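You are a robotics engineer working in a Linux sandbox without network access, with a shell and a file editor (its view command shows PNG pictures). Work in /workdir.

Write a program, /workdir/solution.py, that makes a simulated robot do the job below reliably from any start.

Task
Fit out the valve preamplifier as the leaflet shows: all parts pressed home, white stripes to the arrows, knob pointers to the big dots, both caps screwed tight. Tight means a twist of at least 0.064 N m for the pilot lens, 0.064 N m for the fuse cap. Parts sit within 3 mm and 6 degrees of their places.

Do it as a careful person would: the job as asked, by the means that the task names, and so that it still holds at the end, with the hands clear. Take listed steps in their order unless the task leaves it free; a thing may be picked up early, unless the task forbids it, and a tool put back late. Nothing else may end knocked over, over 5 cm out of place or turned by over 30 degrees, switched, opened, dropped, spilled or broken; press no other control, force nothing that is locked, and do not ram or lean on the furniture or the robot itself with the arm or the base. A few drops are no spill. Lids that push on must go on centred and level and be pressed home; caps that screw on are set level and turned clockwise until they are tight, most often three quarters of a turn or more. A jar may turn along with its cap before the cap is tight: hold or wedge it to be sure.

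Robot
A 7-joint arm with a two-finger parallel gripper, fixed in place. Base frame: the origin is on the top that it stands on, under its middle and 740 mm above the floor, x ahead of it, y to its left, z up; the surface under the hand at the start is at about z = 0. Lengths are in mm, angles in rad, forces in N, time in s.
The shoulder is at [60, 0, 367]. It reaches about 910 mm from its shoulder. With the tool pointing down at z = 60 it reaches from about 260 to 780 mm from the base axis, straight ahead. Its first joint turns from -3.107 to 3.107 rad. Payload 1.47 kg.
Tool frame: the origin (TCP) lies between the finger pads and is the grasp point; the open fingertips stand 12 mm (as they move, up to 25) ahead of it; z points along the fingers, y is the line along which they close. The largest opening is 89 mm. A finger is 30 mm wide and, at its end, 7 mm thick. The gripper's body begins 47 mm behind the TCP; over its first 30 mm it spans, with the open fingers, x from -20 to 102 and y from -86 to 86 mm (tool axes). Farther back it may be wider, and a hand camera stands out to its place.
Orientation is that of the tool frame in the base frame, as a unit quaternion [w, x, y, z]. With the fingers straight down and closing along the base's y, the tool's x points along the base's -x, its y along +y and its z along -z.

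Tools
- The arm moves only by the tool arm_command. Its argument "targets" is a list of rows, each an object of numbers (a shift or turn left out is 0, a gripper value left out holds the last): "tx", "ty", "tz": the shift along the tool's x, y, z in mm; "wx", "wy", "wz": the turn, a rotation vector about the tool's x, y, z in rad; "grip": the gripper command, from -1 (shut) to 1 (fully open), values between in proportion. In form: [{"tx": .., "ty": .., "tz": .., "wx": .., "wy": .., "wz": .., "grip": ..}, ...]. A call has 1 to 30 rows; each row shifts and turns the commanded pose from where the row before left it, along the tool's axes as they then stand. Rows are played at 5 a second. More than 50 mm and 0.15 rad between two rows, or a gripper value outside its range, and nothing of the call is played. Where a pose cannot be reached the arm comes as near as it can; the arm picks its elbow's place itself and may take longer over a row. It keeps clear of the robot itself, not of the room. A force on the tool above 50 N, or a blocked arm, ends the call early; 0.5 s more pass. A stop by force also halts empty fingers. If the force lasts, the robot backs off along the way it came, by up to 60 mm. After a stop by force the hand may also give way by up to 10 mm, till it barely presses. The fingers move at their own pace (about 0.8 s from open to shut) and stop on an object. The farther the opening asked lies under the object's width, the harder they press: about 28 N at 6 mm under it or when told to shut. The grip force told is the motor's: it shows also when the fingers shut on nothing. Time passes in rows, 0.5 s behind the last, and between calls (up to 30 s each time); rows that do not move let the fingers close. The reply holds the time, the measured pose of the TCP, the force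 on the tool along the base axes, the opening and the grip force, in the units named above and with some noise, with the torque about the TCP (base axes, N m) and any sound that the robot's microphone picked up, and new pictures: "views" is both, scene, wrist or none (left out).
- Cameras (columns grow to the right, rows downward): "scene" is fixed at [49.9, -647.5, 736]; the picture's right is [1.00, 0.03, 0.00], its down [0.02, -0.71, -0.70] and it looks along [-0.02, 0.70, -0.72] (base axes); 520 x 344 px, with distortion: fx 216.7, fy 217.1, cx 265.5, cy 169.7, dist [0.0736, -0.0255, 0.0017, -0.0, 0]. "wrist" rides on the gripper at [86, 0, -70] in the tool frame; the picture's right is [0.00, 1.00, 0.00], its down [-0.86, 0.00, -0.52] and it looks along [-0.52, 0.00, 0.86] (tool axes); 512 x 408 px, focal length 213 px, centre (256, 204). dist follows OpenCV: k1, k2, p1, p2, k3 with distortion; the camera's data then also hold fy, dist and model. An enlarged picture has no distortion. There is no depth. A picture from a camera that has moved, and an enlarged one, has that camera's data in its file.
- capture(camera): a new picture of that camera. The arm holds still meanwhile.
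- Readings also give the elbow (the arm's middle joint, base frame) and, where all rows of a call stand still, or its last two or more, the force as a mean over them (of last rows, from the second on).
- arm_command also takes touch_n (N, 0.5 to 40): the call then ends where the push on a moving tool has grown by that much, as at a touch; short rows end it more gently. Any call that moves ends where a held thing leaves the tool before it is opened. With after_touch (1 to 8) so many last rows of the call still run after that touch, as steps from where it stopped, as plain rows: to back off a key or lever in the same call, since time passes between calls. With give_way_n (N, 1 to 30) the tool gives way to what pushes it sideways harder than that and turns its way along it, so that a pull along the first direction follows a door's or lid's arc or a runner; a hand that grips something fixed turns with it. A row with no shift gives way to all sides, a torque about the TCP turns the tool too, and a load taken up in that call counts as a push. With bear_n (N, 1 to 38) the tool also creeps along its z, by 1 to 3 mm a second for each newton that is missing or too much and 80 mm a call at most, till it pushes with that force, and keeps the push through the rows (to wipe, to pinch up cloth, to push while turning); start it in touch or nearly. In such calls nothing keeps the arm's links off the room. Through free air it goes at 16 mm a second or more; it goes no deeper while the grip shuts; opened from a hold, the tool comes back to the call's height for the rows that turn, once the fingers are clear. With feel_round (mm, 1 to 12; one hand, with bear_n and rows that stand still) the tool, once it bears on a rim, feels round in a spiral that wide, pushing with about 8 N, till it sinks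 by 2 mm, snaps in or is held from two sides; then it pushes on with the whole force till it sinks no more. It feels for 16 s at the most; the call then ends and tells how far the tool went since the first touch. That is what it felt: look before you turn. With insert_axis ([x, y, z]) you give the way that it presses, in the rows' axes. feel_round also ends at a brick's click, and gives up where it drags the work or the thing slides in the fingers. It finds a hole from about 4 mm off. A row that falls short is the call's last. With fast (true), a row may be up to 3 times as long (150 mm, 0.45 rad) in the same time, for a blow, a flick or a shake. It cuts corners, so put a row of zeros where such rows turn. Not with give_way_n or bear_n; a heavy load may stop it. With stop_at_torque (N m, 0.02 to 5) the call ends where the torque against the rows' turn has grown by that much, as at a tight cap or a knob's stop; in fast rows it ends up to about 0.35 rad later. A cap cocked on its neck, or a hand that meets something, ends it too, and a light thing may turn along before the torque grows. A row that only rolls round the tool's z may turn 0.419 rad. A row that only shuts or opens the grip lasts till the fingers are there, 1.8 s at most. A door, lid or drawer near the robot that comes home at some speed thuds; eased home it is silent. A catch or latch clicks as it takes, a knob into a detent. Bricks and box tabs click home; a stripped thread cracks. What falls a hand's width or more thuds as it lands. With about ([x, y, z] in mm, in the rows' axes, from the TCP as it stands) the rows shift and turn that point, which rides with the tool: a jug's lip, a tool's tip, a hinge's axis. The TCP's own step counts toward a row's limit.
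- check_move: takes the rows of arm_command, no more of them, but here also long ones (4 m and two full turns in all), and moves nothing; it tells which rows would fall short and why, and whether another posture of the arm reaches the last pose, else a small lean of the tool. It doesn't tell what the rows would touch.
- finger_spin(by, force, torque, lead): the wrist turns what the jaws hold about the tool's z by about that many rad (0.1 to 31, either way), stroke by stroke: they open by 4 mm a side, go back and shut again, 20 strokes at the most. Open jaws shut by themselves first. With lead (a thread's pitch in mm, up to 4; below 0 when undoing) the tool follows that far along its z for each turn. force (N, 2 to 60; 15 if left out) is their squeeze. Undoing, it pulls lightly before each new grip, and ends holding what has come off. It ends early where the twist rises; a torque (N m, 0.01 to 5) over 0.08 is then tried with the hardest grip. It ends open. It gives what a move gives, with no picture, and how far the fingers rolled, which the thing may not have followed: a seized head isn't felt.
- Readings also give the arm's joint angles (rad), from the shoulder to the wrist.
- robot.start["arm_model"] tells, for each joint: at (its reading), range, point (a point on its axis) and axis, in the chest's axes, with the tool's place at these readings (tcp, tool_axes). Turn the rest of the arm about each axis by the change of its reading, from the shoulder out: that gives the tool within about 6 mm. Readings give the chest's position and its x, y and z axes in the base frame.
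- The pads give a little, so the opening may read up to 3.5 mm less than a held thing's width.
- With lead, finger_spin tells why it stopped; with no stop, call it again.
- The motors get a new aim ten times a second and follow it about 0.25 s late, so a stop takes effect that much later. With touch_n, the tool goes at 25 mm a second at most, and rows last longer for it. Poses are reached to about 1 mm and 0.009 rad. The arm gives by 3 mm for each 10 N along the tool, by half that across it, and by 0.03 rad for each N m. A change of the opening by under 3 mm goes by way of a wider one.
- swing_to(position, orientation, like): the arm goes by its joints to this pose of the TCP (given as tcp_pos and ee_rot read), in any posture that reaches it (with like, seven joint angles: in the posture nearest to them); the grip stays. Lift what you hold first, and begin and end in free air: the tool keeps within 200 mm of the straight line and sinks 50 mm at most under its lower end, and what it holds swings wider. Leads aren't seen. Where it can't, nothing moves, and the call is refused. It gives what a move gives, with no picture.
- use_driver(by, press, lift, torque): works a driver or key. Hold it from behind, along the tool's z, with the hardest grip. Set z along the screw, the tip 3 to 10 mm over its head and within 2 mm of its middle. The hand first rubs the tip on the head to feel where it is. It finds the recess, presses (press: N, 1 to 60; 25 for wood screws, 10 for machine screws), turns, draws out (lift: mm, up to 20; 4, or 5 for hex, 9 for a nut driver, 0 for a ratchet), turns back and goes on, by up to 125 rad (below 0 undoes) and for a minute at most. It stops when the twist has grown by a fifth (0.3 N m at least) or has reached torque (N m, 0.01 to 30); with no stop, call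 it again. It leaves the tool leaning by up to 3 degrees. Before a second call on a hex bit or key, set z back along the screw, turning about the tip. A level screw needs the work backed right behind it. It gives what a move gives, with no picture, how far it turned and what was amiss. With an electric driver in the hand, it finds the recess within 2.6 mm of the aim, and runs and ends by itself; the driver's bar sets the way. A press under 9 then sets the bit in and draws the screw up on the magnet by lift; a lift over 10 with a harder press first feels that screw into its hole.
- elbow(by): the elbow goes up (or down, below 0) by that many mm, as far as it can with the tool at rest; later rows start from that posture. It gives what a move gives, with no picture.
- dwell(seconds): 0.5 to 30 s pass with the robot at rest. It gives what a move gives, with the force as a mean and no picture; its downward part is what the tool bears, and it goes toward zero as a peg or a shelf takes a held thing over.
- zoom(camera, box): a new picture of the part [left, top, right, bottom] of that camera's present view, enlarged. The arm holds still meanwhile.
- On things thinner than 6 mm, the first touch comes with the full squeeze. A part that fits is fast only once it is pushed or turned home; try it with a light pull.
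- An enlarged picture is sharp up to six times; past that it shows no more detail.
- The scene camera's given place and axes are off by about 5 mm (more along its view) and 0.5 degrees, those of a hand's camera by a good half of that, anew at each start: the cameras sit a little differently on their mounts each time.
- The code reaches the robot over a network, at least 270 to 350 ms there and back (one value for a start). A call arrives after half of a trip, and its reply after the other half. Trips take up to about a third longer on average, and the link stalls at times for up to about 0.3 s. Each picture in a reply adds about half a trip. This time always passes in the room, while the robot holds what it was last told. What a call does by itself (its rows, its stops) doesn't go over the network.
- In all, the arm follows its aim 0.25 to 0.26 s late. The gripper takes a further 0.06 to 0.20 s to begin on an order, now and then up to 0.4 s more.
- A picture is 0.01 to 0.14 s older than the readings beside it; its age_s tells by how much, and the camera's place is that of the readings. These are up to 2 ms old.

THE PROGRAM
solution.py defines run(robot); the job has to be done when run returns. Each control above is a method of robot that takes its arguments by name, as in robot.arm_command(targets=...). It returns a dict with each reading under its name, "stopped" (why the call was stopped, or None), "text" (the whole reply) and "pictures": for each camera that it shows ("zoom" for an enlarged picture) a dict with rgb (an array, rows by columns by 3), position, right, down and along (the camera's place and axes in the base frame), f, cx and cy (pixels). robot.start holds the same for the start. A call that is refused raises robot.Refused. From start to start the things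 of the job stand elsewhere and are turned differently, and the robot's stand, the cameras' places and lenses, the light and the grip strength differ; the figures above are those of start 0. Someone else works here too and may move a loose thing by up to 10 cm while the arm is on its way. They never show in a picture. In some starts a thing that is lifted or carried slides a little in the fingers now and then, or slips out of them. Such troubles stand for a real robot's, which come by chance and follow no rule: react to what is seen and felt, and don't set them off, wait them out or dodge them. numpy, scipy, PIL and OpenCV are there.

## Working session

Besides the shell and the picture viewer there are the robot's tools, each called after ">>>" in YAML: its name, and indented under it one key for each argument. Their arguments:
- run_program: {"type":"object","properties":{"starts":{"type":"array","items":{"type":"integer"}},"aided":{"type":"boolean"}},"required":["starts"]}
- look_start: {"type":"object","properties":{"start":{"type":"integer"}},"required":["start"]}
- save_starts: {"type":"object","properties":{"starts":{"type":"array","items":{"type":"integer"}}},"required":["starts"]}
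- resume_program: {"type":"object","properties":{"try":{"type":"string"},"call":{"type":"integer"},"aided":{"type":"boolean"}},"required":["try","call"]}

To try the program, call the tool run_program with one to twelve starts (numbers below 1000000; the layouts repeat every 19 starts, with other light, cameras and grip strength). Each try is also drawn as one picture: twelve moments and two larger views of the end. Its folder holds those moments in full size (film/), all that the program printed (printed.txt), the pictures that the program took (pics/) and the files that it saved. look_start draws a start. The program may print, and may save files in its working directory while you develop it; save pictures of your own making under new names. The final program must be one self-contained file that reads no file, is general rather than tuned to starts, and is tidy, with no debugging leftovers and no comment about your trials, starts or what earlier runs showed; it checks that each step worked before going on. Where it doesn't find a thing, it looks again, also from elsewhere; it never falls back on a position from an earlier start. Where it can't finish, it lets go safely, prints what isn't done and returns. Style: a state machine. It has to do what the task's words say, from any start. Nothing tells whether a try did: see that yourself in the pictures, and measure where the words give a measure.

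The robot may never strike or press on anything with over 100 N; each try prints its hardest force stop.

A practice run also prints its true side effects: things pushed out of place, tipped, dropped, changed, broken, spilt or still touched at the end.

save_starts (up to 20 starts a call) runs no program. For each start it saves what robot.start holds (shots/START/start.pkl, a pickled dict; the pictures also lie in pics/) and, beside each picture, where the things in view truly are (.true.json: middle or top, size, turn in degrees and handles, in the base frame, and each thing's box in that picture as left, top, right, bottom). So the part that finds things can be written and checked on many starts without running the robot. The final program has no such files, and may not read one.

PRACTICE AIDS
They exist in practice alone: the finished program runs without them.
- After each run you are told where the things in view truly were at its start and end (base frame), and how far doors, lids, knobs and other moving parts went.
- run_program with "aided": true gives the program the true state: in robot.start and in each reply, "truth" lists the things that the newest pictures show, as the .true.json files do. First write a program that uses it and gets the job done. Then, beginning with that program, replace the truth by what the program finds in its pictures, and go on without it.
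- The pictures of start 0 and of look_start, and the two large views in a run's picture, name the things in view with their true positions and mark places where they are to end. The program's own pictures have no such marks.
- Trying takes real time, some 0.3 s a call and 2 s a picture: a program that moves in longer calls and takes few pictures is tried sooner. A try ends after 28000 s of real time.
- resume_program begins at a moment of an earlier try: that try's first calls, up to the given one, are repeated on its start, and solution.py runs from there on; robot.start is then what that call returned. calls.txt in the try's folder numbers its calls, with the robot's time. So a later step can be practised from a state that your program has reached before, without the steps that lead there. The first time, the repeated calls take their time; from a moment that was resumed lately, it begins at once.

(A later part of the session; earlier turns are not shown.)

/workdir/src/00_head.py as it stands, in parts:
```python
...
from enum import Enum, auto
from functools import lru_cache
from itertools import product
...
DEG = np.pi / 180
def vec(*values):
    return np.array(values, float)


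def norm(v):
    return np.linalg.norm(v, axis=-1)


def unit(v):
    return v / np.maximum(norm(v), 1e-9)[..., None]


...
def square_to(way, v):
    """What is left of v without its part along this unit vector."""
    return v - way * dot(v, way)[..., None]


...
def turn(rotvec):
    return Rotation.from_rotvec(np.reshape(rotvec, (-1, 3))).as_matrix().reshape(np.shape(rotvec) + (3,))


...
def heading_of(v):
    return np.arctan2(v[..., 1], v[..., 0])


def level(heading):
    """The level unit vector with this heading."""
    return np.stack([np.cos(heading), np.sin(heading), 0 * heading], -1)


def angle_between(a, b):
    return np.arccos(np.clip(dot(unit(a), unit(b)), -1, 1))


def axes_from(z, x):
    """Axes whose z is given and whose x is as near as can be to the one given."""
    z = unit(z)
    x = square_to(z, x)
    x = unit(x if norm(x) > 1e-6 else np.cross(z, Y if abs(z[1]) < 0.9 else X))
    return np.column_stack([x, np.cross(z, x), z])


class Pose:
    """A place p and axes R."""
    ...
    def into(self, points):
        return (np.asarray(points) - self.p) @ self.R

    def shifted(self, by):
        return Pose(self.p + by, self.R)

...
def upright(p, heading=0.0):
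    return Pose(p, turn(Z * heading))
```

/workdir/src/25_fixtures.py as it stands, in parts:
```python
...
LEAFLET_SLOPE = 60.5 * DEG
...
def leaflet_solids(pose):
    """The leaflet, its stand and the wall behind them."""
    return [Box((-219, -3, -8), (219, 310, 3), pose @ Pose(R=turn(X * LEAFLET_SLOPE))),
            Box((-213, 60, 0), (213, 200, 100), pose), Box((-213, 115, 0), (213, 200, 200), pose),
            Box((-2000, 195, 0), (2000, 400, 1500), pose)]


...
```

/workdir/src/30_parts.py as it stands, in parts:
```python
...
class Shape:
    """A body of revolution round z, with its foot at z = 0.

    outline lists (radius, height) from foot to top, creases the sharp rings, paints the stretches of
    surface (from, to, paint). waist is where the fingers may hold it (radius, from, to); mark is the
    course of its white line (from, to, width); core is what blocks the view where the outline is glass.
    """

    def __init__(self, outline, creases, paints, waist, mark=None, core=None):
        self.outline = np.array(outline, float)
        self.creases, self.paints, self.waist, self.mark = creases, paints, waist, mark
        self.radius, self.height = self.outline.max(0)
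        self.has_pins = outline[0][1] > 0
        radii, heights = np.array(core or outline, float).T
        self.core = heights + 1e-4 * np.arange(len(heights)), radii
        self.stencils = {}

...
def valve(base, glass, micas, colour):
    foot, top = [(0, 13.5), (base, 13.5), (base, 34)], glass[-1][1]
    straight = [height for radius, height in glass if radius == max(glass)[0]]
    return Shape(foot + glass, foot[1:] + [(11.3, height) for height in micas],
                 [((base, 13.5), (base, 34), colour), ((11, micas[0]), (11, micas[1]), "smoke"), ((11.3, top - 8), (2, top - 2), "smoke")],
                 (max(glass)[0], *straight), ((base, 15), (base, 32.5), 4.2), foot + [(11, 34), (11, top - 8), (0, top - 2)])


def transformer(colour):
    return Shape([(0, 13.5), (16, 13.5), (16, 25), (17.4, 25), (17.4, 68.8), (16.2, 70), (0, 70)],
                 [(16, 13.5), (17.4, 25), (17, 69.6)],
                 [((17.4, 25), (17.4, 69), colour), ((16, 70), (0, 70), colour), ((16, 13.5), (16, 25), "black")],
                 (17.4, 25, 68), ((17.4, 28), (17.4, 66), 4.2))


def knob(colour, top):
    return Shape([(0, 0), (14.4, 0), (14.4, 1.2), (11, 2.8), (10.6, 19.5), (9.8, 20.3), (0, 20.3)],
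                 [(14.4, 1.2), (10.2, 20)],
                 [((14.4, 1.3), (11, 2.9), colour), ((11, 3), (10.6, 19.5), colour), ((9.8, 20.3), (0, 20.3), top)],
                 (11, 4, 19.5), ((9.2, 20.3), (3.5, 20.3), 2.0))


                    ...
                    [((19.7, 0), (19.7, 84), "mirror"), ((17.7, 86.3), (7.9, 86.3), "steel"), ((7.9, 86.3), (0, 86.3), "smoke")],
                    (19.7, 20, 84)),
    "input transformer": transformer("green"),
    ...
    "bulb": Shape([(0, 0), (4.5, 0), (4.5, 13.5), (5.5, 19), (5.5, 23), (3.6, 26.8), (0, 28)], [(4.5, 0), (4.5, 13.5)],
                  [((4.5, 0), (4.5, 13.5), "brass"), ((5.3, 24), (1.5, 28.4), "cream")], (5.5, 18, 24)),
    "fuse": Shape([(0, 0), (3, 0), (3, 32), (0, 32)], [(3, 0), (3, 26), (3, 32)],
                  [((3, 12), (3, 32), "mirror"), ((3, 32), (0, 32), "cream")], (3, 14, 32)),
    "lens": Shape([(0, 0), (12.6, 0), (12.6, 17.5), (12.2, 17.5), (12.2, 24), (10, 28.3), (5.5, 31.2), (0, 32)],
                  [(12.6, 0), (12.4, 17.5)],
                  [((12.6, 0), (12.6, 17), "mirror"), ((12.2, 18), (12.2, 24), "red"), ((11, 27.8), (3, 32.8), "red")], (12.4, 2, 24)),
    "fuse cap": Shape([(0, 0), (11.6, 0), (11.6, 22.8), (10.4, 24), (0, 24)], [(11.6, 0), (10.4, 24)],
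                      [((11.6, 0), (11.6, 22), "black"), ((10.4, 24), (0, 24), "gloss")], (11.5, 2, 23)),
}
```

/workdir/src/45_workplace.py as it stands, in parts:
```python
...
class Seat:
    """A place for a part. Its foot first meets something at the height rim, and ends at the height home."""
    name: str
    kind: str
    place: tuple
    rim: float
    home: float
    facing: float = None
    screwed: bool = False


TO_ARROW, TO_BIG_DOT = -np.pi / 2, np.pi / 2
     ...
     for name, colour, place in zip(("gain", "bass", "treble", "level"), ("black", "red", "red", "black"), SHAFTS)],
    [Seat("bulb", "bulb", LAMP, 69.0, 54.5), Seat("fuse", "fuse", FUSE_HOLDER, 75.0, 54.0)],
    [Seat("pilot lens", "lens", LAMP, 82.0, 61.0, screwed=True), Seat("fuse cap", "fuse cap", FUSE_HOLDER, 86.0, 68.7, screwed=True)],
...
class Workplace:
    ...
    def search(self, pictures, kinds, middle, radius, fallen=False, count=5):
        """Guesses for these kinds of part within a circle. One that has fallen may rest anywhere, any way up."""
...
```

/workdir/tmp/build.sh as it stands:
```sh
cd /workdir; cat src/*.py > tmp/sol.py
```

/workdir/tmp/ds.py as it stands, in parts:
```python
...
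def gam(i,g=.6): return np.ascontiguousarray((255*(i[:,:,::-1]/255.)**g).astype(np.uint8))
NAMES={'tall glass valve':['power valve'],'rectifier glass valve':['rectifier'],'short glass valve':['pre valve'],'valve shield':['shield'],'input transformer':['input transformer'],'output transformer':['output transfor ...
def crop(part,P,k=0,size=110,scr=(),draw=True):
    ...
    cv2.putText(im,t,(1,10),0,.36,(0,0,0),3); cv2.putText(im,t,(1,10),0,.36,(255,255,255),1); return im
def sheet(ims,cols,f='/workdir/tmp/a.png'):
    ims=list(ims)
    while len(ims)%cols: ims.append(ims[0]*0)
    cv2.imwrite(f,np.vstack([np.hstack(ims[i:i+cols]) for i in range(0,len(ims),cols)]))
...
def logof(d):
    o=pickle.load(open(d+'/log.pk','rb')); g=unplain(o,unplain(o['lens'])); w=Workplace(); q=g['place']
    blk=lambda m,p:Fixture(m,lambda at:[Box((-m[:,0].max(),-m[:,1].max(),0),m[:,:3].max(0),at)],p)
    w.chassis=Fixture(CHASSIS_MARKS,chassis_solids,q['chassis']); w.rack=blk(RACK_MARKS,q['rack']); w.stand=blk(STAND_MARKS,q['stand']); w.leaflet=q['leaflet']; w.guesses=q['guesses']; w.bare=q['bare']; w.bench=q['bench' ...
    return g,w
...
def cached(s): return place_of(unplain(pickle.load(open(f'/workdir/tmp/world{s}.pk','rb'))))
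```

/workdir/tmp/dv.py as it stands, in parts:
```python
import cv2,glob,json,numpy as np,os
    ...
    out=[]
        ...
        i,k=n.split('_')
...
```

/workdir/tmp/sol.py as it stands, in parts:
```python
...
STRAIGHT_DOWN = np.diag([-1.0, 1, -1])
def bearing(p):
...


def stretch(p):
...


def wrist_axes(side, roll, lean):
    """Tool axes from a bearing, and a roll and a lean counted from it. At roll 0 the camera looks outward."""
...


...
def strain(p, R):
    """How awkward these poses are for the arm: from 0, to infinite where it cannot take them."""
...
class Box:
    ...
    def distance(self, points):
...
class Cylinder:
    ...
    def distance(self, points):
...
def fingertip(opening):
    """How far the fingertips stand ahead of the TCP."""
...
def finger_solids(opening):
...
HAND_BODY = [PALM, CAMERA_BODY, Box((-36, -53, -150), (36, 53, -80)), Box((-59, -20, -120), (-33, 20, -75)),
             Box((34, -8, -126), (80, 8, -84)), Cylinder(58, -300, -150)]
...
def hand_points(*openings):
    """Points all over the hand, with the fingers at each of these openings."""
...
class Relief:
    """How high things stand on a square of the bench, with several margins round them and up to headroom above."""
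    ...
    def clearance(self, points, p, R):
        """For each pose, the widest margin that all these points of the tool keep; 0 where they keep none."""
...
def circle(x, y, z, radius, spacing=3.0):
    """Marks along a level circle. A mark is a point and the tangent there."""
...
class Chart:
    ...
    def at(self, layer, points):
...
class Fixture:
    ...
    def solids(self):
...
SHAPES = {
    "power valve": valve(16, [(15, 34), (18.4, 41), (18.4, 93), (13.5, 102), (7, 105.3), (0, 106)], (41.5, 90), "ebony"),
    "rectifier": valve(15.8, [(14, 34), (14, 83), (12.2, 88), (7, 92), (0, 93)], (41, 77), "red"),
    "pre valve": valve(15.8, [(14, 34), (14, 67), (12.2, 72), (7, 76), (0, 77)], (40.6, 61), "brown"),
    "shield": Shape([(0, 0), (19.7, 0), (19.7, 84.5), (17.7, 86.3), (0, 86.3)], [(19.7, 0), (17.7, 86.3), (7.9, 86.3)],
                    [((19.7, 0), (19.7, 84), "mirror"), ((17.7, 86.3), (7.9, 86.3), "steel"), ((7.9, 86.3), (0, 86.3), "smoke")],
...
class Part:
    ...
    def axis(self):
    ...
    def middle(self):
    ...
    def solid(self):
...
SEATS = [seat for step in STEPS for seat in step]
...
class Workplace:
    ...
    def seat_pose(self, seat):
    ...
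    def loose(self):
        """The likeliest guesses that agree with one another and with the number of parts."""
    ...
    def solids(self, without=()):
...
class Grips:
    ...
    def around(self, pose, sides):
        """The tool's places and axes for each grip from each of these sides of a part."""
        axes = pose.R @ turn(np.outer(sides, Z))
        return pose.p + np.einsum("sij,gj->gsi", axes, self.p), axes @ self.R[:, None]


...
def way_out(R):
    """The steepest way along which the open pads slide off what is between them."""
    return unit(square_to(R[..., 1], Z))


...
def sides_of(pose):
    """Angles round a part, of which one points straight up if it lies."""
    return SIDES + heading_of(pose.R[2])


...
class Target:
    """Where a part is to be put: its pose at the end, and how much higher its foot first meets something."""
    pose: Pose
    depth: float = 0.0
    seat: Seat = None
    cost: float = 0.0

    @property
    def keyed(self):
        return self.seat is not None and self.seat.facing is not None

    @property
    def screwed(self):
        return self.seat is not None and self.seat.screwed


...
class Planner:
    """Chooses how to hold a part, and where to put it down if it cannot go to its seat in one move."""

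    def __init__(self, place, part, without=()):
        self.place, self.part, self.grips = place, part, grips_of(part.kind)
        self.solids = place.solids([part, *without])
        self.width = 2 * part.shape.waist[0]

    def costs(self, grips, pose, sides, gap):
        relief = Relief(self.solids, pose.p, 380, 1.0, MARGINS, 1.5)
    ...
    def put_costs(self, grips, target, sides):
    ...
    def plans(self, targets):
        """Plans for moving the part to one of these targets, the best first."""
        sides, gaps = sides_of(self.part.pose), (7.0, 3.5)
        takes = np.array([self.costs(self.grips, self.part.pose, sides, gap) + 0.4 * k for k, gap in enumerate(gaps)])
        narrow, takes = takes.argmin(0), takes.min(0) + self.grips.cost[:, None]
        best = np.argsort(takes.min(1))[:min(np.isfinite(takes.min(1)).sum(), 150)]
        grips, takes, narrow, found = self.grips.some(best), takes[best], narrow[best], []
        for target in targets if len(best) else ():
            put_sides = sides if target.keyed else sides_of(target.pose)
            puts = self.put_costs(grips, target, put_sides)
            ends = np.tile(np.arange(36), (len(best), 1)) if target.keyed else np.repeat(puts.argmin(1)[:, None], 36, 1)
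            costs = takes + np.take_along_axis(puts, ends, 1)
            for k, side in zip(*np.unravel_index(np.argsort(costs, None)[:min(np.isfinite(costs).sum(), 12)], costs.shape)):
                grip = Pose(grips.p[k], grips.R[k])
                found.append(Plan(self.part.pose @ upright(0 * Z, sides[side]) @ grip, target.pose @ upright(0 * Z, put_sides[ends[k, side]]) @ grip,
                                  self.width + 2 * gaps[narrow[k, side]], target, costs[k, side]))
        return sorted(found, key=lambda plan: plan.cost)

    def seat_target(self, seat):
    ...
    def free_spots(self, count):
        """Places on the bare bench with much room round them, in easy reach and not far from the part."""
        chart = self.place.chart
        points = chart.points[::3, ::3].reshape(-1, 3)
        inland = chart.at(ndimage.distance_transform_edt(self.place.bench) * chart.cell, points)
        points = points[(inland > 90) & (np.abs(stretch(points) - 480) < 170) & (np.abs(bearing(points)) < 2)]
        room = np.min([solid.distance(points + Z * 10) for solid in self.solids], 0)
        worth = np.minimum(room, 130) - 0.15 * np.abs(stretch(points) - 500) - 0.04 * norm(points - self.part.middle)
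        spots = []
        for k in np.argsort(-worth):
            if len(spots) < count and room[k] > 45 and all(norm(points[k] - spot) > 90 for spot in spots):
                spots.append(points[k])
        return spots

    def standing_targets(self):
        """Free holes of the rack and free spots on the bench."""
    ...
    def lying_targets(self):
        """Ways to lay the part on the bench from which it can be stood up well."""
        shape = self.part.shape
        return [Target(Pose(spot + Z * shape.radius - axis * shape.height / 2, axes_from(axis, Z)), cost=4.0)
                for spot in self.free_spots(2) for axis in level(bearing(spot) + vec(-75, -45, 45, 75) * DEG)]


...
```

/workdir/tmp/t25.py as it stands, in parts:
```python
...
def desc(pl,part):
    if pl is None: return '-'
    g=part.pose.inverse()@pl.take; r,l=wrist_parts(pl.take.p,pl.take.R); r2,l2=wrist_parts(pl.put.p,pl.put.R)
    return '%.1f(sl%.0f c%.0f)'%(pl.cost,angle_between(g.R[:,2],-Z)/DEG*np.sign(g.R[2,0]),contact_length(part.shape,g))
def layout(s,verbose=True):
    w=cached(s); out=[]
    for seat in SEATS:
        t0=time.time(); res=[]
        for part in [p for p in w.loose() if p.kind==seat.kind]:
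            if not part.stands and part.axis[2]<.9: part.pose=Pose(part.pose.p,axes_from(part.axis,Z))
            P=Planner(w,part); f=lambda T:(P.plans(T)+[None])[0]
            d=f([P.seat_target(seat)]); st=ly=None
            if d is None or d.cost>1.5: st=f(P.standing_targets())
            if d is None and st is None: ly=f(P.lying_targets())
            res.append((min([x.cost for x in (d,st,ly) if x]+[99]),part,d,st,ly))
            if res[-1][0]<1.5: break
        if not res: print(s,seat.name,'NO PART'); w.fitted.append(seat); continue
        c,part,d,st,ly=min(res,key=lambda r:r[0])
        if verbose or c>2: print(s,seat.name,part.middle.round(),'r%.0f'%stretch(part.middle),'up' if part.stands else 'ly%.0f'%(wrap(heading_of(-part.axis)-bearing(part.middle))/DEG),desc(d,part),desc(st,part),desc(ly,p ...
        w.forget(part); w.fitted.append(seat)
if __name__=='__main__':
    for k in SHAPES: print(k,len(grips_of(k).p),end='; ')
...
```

```bash
cd /workdir && export OMP_NUM_THREADS=1 OPENBLAS_NUM_THREADS=1 && cat > tmp/t26.py <<'E'
from ds import *
def why(w,part,target=None):
    P=Planner(w,part); g=P.grips; sl=np.round(angle_between(g.R[:,:,2],-Z)/DEG*np.sign(g.R[:,2,0]))
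    pose=target.pose if target else part.pose
    p,R=g.around(pose,sides_of(pose)); st=strain(p,R); c=P.put_costs(g,target,sides_of(pose)) if target else P.costs(g,pose,sides_of(pose),3.5)
    print(part.kind,part.middle.round(),part.axis,' '.join('%d:%d/%d'%(s,np.isfinite(c[sl==s]).sum(),np.isfinite(st[sl==s]).sum()) for s in np.unique(sl)))
def topview(w,f='/workdir/tmp/a.png',hand=()):
    r=Relief(w.solids(),vec(400,0,0),800,2.0,(0,)); h=r.layers[0].reshape(r.count,-1); im=cv2.applyColorMap(np.clip(h*1.6,0,255).astype(np.uint8),cv2.COLORMAP_JET)
    im[(w.chart.at(w.bench,np.stack(np.meshgrid(*(r.corner[k]+2*np.arange(r.count) for k in (0,1)),[0]),-1)[:,:,0])<.5)&(h==0)]=0
    for q in w.loose():
        u=((q.pose.p[:2]-r.corner)/2).astype(int); cv2.circle(im,tuple(map(int,u)),3,(255,255,255),-1)
    cv2.circle(im,(230,400),358,(255,255,255),1)
    cv2.imwrite(f,im[::-1]); return im[::-1]
if __name__=='__main__':
    w=cached(19); topview(w)
    for part in w.loose():
        if not part.stands: why(w,part)
    part=[p for p in w.loose() if p.kind=='pre valve' and not p.stands][0]; P=Planner(w,part)
    for t in P.standing_targets(): print(t.pose.p); why(w,part,t)
    w.fitted=SEATS[:-2]; part=[p for p in w.loose() if p.kind=='lens'][0]; why(w,part); why(w,part,Planner(w,part).seat_target(SEATS[-2]))
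E
python3 tmp/t26.py
```

```text
pre valve [800. 371.  14.] [ 0.69  0.73 -0.06] -135:0/11 -120:0/0 -105:0/0 -90:0/0 -75:0/0 -60:0/0 -45:0/0 -30:0/0 -15:0/0 0:0/0 15:0/0 30:0/0 45:0/0 60:0/0 75:0/0 90:0/0 105:0/0 120:0/0 135:2/43
pre valve [490. 318.  14.] [-0.92  0.38  0.06] -135:0/101 -120:19/165 -105:18/150 -90:15/144 -75:5/193 -60:0/301 -45:0/260 -30:0/224 -15:0/0 0:0/0 15:0/0 30:0/352 45:0/338 60:0/301 75:5/148 90:15/84 105:18/75 120:19/57 135:4/31
power valve [855. 275.  18.] [-0.07 -1.    0.04] -135:0/0 -120:0/0 -105:0/8 -90:0/80 -75:0/121 -60:0/142 -45:0/26 -30:0/0 -15:0/0 0:0/0 15:0/0 30:0/0 45:0/97 60:0/144 75:0/121 90:0/22 105:0/0 120:0/0 135:0/0
power valve [796. 200.  17.] [ 0.04  1.   -0.03] -135:0/220 -120:0/225 -105:0/219 -90:3/94 -75:2/41 -60:0/0 -45:0/0 -30:0/0 -15:0/0 0:0/0 15:0/0 30:0/0 45:0/0 60:0/90 75:2/173 90:7/168 105:8/219 120:0/212 135:0/100
input transformer [739. 425.  18.] [0.79 0.61 0.02] -135:0/50 -120:16/45 -105:0/0 -90:0/0 -75:0/0 -60:0/0 -45:0/0 -30:0/0 -15:0/0 0:0/0 15:0/0 30:0/0 45:0/0 60:0/0 75:0/0 90:0/0 105:0/0 120:61/212 135:66/481
[ 425. -342.    0.]
pre valve [800. 371.  14.] [ 0.69  0.73 -0.06] -135:0/0 -120:0/0 -105:0/0 -90:0/0 -75:0/0 -60:141/588 -45:282/903 -30:387/1120 -15:696/1122 0:364/416 15:844/990 30:483/928 45:289/754 60:175/588 75:0/0 90:0/0 105:0/0 120:0/0 135:0/0
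[473. 498.   0.]
pre valve [800. 371.  14.] [ 0.69  0.73 -0.06] -135:0/0 -120:0/0 -105:0/0 -90:0/0 -75:0/0 -60:269/396 -45:434/512 -30:662/704 -15:1070/1070 0:416/416 15:1023/1023 30:736/736 45:522/538 60:305/418 75:0/0 90:0/0 105:0/0 120:0/0 135:0/0
lens [ 515. -100.   16.] [0. 0. 1.] -135:0/0 -120:0/0 -105:0/0 -90:0/0 -75:0/0 -60:0/991 -45:28/1330 -30:63/1330 -15:53/986 0:0/448 15:0/857 30:31/1064 45:48/1026 60:19/982 75:0/0 90:0/0 105:0/0 120:0/0 135:0/0
lens [ 515. -100.   16.] [0. 0. 1.] -135:0/0 -120:0/0 -105:0/0 -90:0/0 -75:0/0 -60:0/831 -45:0/1123 -30:0/1292 -15:0/986 0:128/448 15:0/870 30:0/1140 45:0/1123 60:0/831 75:0/0 90:0/0 105:0/0 120:0/0 135:0/0
```

View /workdir/tmp/a.png

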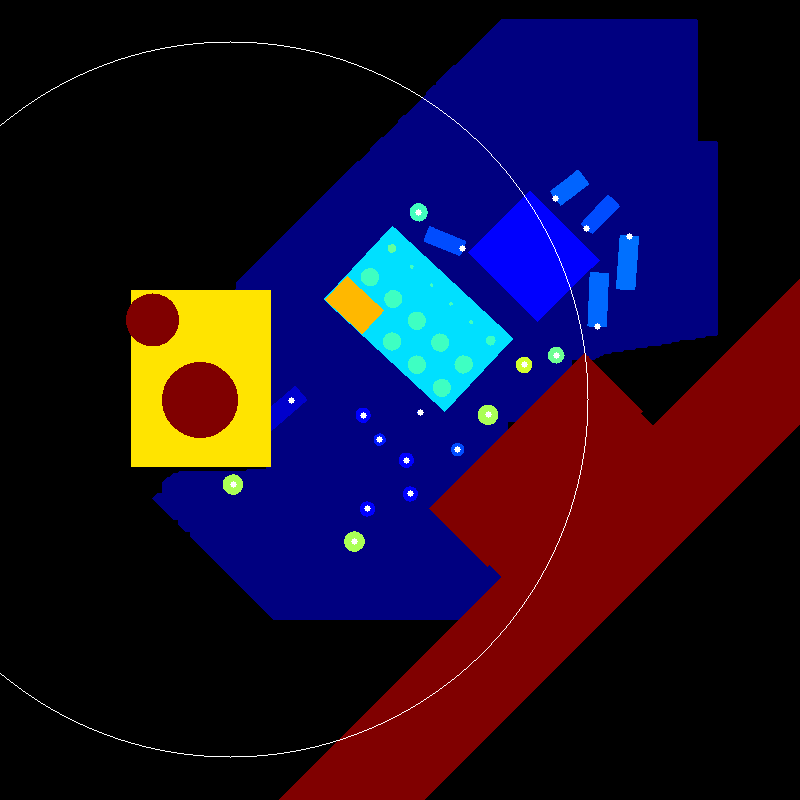

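```bash
cd /workdir && export OMP_NUM_THREADS=1 OPENBLAS_NUM_THREADS=1 && python3 - <<'E'
s=open('src/25_fixtures.py').read()
s=s.replace('''    return [Box((-219, -3, -8), (219, 310, 3), pose @ Pose(R=turn(X * LEAFLET_SLOPE))),
            Box((-213, 60, 0), (213, 200, 100), pose), Box((-213, 115, 0), (213, 200, 200), pose),
            Box((-2000, 195, 0), (2000, 400, 1500), pose)]''','''    cuts, sloping = (-3, 12, 30, 55, 85, 120, 160, 205, 255, 310), pose @ Pose(R=turn(X * LEAFLET_SLOPE))
    return ([Box((-219, low, -8), (219, high, 3), sloping) for low, high in zip(cuts, cuts[1:])]
            + [Box((-213, 60, 0), (213, 200, 100), pose), Box((-213, 115, 0), (213, 200, 200), pose),
               Box((-2000, 195, 0), (2000, 400, 1500), pose)])''')
open('src/25_fixtures.py','w').write(s)

s=open('src/30_parts.py').read()
s=s.replace("waist is where the fingers may hold it (radius, from, to); mark is the\n    course","waists are where the fingers may hold it (radius, from, to); mark is the\n    course")
s=s.replace("paints, waist, mark=None","paints, waists, mark=None").replace("self.paints, self.waist, self.mark = creases, paints, waist, mark","self.paints, self.waists, self.mark = creases, paints, waists, mark")
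s=s.replace("(max(glass)[0], *straight), ","[(max(glass)[0], *straight), (base, 13.5, 34)], ")
for w in ["(17.4, 25, 68)","(11, 4, 19.5)","(19.7, 20, 84)","(5.5, 18, 24)","(3, 14, 32)","(12.4, 2, 24)","(11.5, 2, 23)"]:
    assert s.count(w)==1,w
    s=s.replace(w,"["+w+"]")
open('src/30_parts.py','w').write(s)
E
cat > src/50_grips.py <<'E'


# ------------------------------------------------------------ choosing a grip

SIDES = np.arange(36) * 10 * DEG
MARGINS, MARGIN_COSTS = (2, 4, 8, 14), (1.0, 0.35, 0.1, 0.0)
TAKE_GAPS, RELEASE_GAP = (7.0, 3.5), 3.5


@dataclass
class Grips:
    """Ways to hold a part at one width: the tool's places p and axes R in the part's frame, and how poor each hold is."""
    width: float
    p: np.ndarray
    R: np.ndarray
    cost: np.ndarray

    def some(self, which):
        return Grips(self.width, self.p[which], self.R[which], self.cost[which])

    def around(self, pose, sides):
        """The tool's places and axes for each grip from each of these sides of a part."""
        axes = pose.R @ turn(np.outer(sides, Z))
        return pose.p + np.einsum("sij,gj->gsi", axes, self.p), axes @ self.R[:, None]


def contact_length(waist, tool):
    """Over how many mm the pads lie on this waist; their rims count less."""
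    radius, low, high = waist
    x, _, z = tool.into(np.outer(np.arange(low + 0.5, high), Z)).T
    depth = fingertip(2 * radius) - z
    return np.sum(np.clip(np.min([16 - np.abs(x), depth, 39 - depth], 0) / 5, 0, 1))


@lru_cache(None)
def grips_of(shape, waist):
    radius, low, high = waist
    skin, heights, found = shape.skin(), np.linspace(low, high, min(int((high - low) / 2), 6) + 1), {}
    for slant, height, depth in product(np.arange(-135, 136, 15) * DEG, heights, (-10, -6, -3, 0, 3, 6, 10, 15)):
        axes = turn(Y * slant) @ STRAIGHT_DOWN
        tool = Pose(Z * height - axes[:, 2] * (fingertip(2 * radius) - depth), axes)
        contact, points = contact_length(waist, tool), tool.into(skin)
        wide = points[np.abs(points[:, 1]) > radius + 0.5]
        if contact > 3 and min(solid.distance(points).min() for solid in HAND_BODY) > 4 and \
                all(np.all(solid.distance(wide) > 2) for solid in finger_solids(2 * radius)):
            cost = 3 * max(1 - contact / min(26, shape.height * 0.7), 0) ** 2 + 0.5 * abs(slant)
            found[(slant, *np.round(tool.p / 2))] = tool.p, tool.R, cost
    return Grips(2 * radius, *map(np.array, zip(*found.values())))


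def way_out(R):
    """The steepest way along which the open pads slide off what is between them."""
    return unit(square_to(R[..., 1], Z))


def crampedness(room):
    return np.where(room > 0, np.interp(room, MARGINS, MARGIN_COSTS), np.inf)


def sides_of(pose):
    """Angles round a part, of which one points straight up if it lies."""
    return SIDES + heading_of(pose.R[2])


def cheapest(costs, count):
    """The flat indices of the lowest finite costs."""
    return np.argsort(costs, None)[:min(np.isfinite(costs).sum(), count)]


@dataclass
class Target:
    """Where a part is to be put: its pose at the end, and how much higher its foot first meets something."""
    pose: Pose
    depth: float = 0.0
    cost: float = 0.0
    seat: Seat = None

    @property
    def keyed(self):
        return self.seat is not None and self.seat.facing is not None

    @property
    def screwed(self):
        return self.seat is not None and self.seat.screwed


@dataclass
class Plan:
    """The tool's poses for taking a part and for putting it down, the part's width there, and the gap with which the fingers come."""
    take: Pose
    put: Pose
    width: float
    gap: float
    target: Target
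    cost: float


class Planner:
    """Chooses how to hold a part, and where to put it down if it cannot go to its seat in one move."""

    def __init__(self, place, part, without=()):
        self.place, self.part, self.solids = place, part, place.solids([part, *without])

    def relief(self, pose):
        return Relief(self.solids, pose.p, 380, 1.0, MARGINS, 1.5)

    def costs(self, grips, pose, sides, gap):
        """How awkward and how cramped each grip is from each side; infinite where it cannot be taken."""
        (p, R), relief = grips.around(pose, sides), self.relief(pose)
        costs, hand = strain(p, R), hand_points(round(grips.width), round(grips.width + 2 * gap))
        for points, out, weight in ((hand[::9], 0, 0.01), (hand, 0, 0.7), (hand, 30, 0.3)):
            left = np.isfinite(costs)
            costs[left] += weight * crampedness(relief.clearance(points, p[left] + out * way_out(R[left]), R[left]))
        return costs

    def put_costs(self, grips, target, sides):
        costs = self.costs(grips, target.pose, sides, RELEASE_GAP) + target.cost
        if target.screwed:
            relief, hand, spun = self.relief(target.pose), hand_points(round(grips.width + 9)), wrist_axes(0.0, SIDES, 0 * Z)
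            for k, (p, R) in enumerate(zip(grips.p, grips.R)):
                costs[k] += crampedness(R[2, 2] < -0.997 and relief.clearance(hand, np.tile(target.pose.out(p - 4 * Z), (36, 1)), spun).min())
        return costs

    def onward(self, grips, takes, gaps, sides, targets):
        """The best plans that begin with these grips, given what it costs to take each from each side."""
        found = []
        for target in targets:
            put_sides = sides if target.keyed else sides_of(target.pose)
            puts = self.put_costs(grips, target, put_sides)
            ends = np.indices(takes.shape)[1] if target.keyed else np.repeat(puts.argmin(1)[:, None], len(sides), 1)
            costs = takes + np.take_along_axis(puts, ends, 1)
            for k, side in zip(*np.unravel_index(cheapest(costs, 12), costs.shape)):
                take, put = (pose @ upright(0 * Z, angle) @ Pose(grips.p[k], grips.R[k])
                             for pose, angle in ((self.part.pose, sides[side]), (target.pose, put_sides[ends[k, side]])))
                found.append(Plan(take, put, grips.width, gaps[k, side], target, costs[k, side]))
        return found

    @cached_property
    def takes(self):
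        """For each waist, the grips that can be taken best, with their costs and gaps from each side."""
        found = []
        for waist in self.part.shape.waists:
            grips = grips_of(self.part.shape, waist)
            costs = np.array([self.costs(grips, self.part.pose, sides_of(self.part.pose), gap) + 0.4 * k for k, gap in enumerate(TAKE_GAPS)])
            gaps, costs = np.take(TAKE_GAPS, costs.argmin(0)), costs.min(0) + grips.cost[:, None]
            best = cheapest(costs.min(1), 150)
            found += [(grips.some(best), costs[best], gaps[best])] * (len(best) > 0)
        return found

    def plans(self, targets):
        """Plans for moving the part to one of these targets, the best first."""
        return sorted((plan for takes in self.takes for plan in self.onward(*takes, sides_of(self.part.pose), targets)), key=lambda plan: plan.cost)

    def free_spots(self, count):
        """Places on the bare bench with much room round them, in easy reach and not far from the part."""
        chart = self.place.chart
        points = chart.points[::3, ::3].reshape(-1, 3)
        inland = chart.at(ndimage.distance_transform_edt(self.place.bench) * chart.cell, points)
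        points = points[(inland > 90) & (np.abs(stretch(points) - 480) < 170) & (np.abs(bearing(points)) < 2)]
        room = np.min([solid.distance(points + Z * 10) for solid in self.solids], 0)
        worth = np.minimum(room, 130) - 0.15 * np.abs(stretch(points) - 500) - 0.04 * norm(points - self.part.middle)
        spots = []
        for k in np.argsort(-worth):
            if len(spots) < count and room[k] > 45 and all(norm(points[k] - spot) > 90 for spot in spots):
                spots.append(points[k])
        return spots

    def standing_targets(self):
        """Free holes of the blocks and free spots on the bench."""
        holes = [hole for hole in self.place.holes(self.part.kind) if all(solid.distance(hole + Z * 38) > 22 for solid in self.solids)]
        targets = [Target(upright(hole), 13.5, 1.2) for hole in sorted(holes, key=lambda hole: abs(stretch(hole) - 520))[:4]]
        return targets + [Target(upright(spot), cost=2.0 if targets else 1.2) for spot in self.free_spots(2 * (self.part.kind != "fuse"))]

    def lying_targets(self):
        """Ways to lay the part on the bench from which it can be stood up well."""
        shape = self.part.shape
        return [Target(Pose(spot + Z * shape.radius - axis * shape.height / 2, axes_from(axis, Z)), cost=4.0)
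                for spot in self.free_spots(2) for axis in level(bearing(spot) + vec(-90, -60, 60, 90) * DEG)]


def seat_target(place, seat):
    return Target(place.seat_pose(seat), seat.rim - seat.home, seat=seat)
E
sed -i 's/from functools import lru_cache/from functools import cached_property, lru_cache/' src/00_head.py
sed -i 's/P.seat_target(seat)/seat_target(w,seat)/; s/contact_length(part.shape,g)/contact_length([x for x in part.shape.waists if 2*x[0]==pl.width][0],g)/; /for k in SHAPES: print/d; /^    print()/d' tmp/t25.py
sh tmp/build.sh; python3 tmp/t25.py q 19 20 21 22 23 24 25 26;  cat tmp/t20.log | cut -c1-6 | tr '\n' ' '
```

```text
19 left power valve [796. 200.  17.] r763 ly-108 - - 5.2(sl-90 c17) 8.7s
19 right power valve [855. 275.  18.] r841 ly67 - - 7.9(sl75 c6) 2.3s
19 middle pre valve [490. 318.  14.] r534 ly-59 - 5.4(sl60 c8) - 5.5s
19 right pre valve [800. 371.  14.] r828 ly-160 - - 6.4(sl135 c18) 4.2s
19 input transformer [739. 425.  18.] r801 ly-174 - - 5.6(sl120 c21) 4.2s
19 bulb [440. -25.  14.] r381 up 2.5(sl-15 c4) 2.9(sl-15 c6) - 1.9s
19 fuse [184.  -1.  16.] r124 up 3.1(sl-30 c4) 2.7(sl-30 c9) - 2.1s
20 left power valve [ 90. 556.  18.] r557 ly171 2.5(sl60 c15) 3.8(sl60 c22) - 5.5s
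20 bulb [424. 242.  14.] r437 up 2.3(sl0 c4) 2.8(sl-15 c6) - 1.6s
20 fuse [152. 128.  16.] r158 up - - - 1.5s
21 left power valve [110. 589.  16.] r591 ly141 2.7(sl60 c11) 3.7(sl60 c22) - 6.3s
21 right power valve [447. 500.  19.] r632 ly41 - - 5.1(sl-90 c27) 4.2s
21 output transformer [470. 720.  35.] r829 up - 2.4(sl30 c24) - 3.8s
21 bulb [426.  82.  14.] r375 up 2.1(sl0 c4) 2.7(sl0 c6) - 1.4s
21 fuse [259.  94.  16.] r220 up 2.4(sl-15 c3) 2.2(sl-15 c11) - 1.1s
22 right power valve [ 501. -334.   18.] r553 ly15 2.3(sl-60 c17) 2.9(sl-60 c23) - 2.6s
22 level knob [164. -76.  10.] r129 up - 2.4(sl-30 c8) - 0.5s
22 bulb [ 201. -286.   14.] r318 up 2.1(sl0 c4) 2.8(sl-15 c6) - 1.7s
22 fuse [273.  33.  16.] r216 up 2.4(sl-15 c3) 2.2(sl-15 c11) - 1.2s
23 right power valve [441. 711.  18.] r807 ly-110 - - 6.1(sl90 c11) 3.3s
23 bulb [356.  65.  14.] r303 up 2.2(sl0 c4) 2.8(sl-15 c6) - 1.5s
23 fuse [212. 176.  16.] r233 up 2.4(sl-15 c3) 2.2(sl-15 c11) - 1.0s
24 left power valve [ 429. -449.   18.] r581 ly44 3.8(sl60 c5) 4.9(sl-60 c5) - 3.7s
24 right power valve [ 635. -482.   19.] r750 ly164 - - 5.8(sl105 c14) 1.8s
24 rectifier [ 725. -490.   15.] r826 ly-164 - - 6.1(sl120 c16) 3.1s
24 bulb [ 237. -435.   14.] r470 up 2.3(sl0 c4) 2.8(sl-15 c6) - 0.9s
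24 fuse [218. -64.  16.] r170 up 2.4(sl-15 c3) 2.3(sl-15 c11) - 0.6s
25 left power valve [397. 665.  16.] r745 ly37 - 3.2(sl-30 c15) - 4.0s
25 right power valve [366. 724.  21.] r786 ly171 - - 5.4(sl120 c23) 2.9s
25 bulb [343. -72.  14.] r292 up - 2.8(sl-15 c6) - 1.1s
25 fuse [189. 119.  16.] r175 up 2.4(sl-15 c3) 2.2(sl-15 c11) - 0.6s
26 left power valve [284. 752.  19.] r785 ly-80 3.6(sl-60 c11) 4.8(sl-60 c11) - 4.2s
26 right power valve [474. 636.  17.] r759 ly156 - - 5.2(sl105 c17) 2.9s
26 input transformer [477. 714.  35.] r826 up 2.5(sl-45 c18) 2.3(sl30 c24) - 2.5s
26 bulb [ 347. -112.   14.] r308 up 2.2(sl0 c4) 2.8(sl-15 c6) - 1.0s
26 fuse [157.  66.  16.] r118 up - 3.6(sl-30 c6) - 0.4s
19 19  20 19  21 19  22 19  23 19  24 19  25 19  26 19  27 19  28 19  29 19  30 19  31 19  32 19  33 19  34 19  35 19  36 19  37 19  
```

```bash
cd /workdir && export OMP_NUM_THREADS=1 OPENBLAS_NUM_THREADS=1
python3 - <<'E'
s=open('src/50_grips.py').read()
s=s.replace('''            cost = 3 * max(1 - contact / min(26, shape.height * 0.7), 0) ** 2 + 0.5 * abs(slant)
            found[(slant, *np.round(tool.p / 2))] = tool.p, tool.R, cost
    return Grips(2 * radius, *map(np.array, zip(*found.values())))''','''            found[(slant, *np.round(tool.p / 2))] = tool.p, tool.R, contact, abs(slant)
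    p, R, contacts, slants = map(np.array, zip(*found.values()))
    loose = np.maximum(1 - contacts / min(26, contacts[slants == slants.min()].max()), 0)
    return Grips(2 * radius, p, R, 3 * loose ** 2 + 0.5 * slants + 0.3 * shape.waists.index(waist))''')
s=s.replace("cost=4.0)","cost=2.4)")
s=s.replace('''for spot in self.free_spots(2 * (self.part.kind != "fuse"))]''','''for spot in self.free_spots(2)]''')
s=s.replace("return Target(place.seat_pose(seat), seat.rim - seat.home, seat=seat)","return Target(place.seat_pose(seat).shifted(Z * seat.short), seat.rim - seat.home - seat.short, seat=seat)")
open('src/50_grips.py','w').write(s)
s=open('src/45_workplace.py').read()
s=s.replace('''    """A place for a part. Its foot first meets something at the height rim, and ends at the height home."""''','''    """A place for a part. Its foot first meets something at the height rim, and ends at the height home.

    Where the fingers cannot follow it that far, they let go so many mm short and press it from above.
    """''').replace("    screwed: bool = False\n","    screwed: bool = False\n    short: float = 0.0\n").replace("FUSE_HOLDER, 75.0, 54.0)","FUSE_HOLDER, 75.0, 54.0, short=8.0)")
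open('src/45_workplace.py','w').write(s)
E
sh tmp/build.sh; cat > tmp/t27.py <<'E'
from ds import *
for s in map(int,sys.argv[1:]):
    g,w=logof(f'runs/015_start{s}'); L=w.loose()
    for part,V in g['looks']:
        if len(V)<2: continue
        t0=time.time(); G=w.search(V[:2],list(SHAPES),part.middle,25,count=1); G.sort(key=lambda p:-p.merit)
        o=[p for p in G if p.kind!=G[0].kind or p.axis@G[0].axis<.8]
        print(part.kind[:9],'%.2f'%G[0].merit,'' if G[0].kind==part.kind else 'WRONG '+G[0].kind,o and '%s %.2f'%(o[0].kind[:9],o[0].merit),'%.0fs'%(time.time()-t0),end=' | ')
    print()
E
(python3 tmp/t25.py q 27 28 29 30 31 32 33 34 35 36 37 20 26 > tmp/o2.txt &) ; python3 tmp/t27.py 41 43 53 55
```

```text
black kno 0.58  fuse cap 0.44 1s | shield 0.51  fuse cap 0.11 1s | bulb 0.41  fuse cap 0.10 0s | fuse cap 0.60  black kno 0.44 0s | shield 0.51  rectifier 0.10 0s | shield 0.48  fuse cap 0.10 1s | lens 0.58  fuse cap 0.21 0s | power val 0.35  rectifier 0.16 1s | black kno 0.53  fuse cap 0.46 0s | input tra 0.43  output tr 0.16 1s | power val 0.35  pre valve 0.12 0s | pre valve 0.42  rectifier 0.22 1s | red knob 0.62  lens 0.25 0s | rectifier 0.49  pre valve 0.28 0s | pre valve 0.46  rectifier 0.24 0s | red knob 0.64  lens 0.21 0s | output tr 0.59  input tra 0.21 0s | pre valve 0.46  rectifier 0.22 0s | fuse 0.15  shield 0.07 0s | 
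lens 0.50  fuse cap 0.20 0s | shield 0.49  bulb 0.05 0s | black kno 0.58  fuse cap 0.44 0s | shield 0.54  fuse cap 0.13 0s | shield 0.50  power val 0.12 1s | fuse cap 0.63  black kno 0.43 0s | black kno 0.55  fuse cap 0.41 1s | bulb 0.45  fuse cap 0.08 0s | red knob 0.45  lens 0.25 0s | power val 0.40  rectifier 0.18 0s | power val 0.31  rectifier 0.13 1s | rectifier 0.28  pre valve 0.14 1s | pre valve 0.45  rectifier 0.25 1s | fuse 0.15  bulb 0.04 0s | red knob 0.65  lens 0.33 0s | pre valve 0.42  rectifier 0.21 0s | input tra 0.55  output tr 0.20 0s | pre valve 0.42  rectifier 0.21 0s | output tr 0.58  input tra 0.21 0s | 
lens 0.53  fuse cap 0.19 0s | shield 0.55  power val 0.12 1s | black kno 0.54  fuse cap 0.40 1s | shield 0.55  power val 0.14 1s | shield 0.47  bulb 0.05 0s | red knob 0.56  lens 0.22 0s | fuse cap 0.64  black kno 0.48 0s | red knob 0.54  lens 0.28 1s | bulb 0.38  fuse cap 0.08 1s | black kno 0.46  fuse cap 0.38 1s | output tr 0.33  input tra 0.16 1s | rectifier 0.47  pre valve 0.21 1s | power val 0.39  rectifier 0.16 1s | fuse 0.18  red knob 0.08 0s | pre valve 0.46  rectifier 0.23 0s | pre valve 0.46  rectifier 0.24 1s | input tra 0.53  output tr 0.20 1s | power val 0.33  rectifier 0.16 1s | pre valve 0.50  rectifier 0.24 1s | 
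lens 0.49  fuse cap 0.18 0s | red knob 0.55  lens 0.25 0s | black kno 0.44  fuse cap 0.34 0s | black kno 0.54  fuse cap 0.42 0s | red knob 0.58  lens 0.32 0s | shield 0.61  [] 0s | shield 0.61  power val 0.12 0s | fuse cap 0.51  black kno 0.30 0s | shield 0.47  power val 0.10 1s | bulb 0.36  fuse cap 0.08 0s | power val 0.31  rectifier 0.13 1s | fuse 0.23  rectifier 0.10 0s | output tr 0.53  input tra 0.19 0s | rectifier 0.48  pre valve 0.22 1s | input tra 0.53  output tr 0.19 1s | pre valve 0.16  black kno 0.12 1s | pre valve 0.51  rectifier 0.23 1s | power val 0.35  rectifier 0.17 1s | pre valve 0.46  rectifier 0.23 1s | 
```

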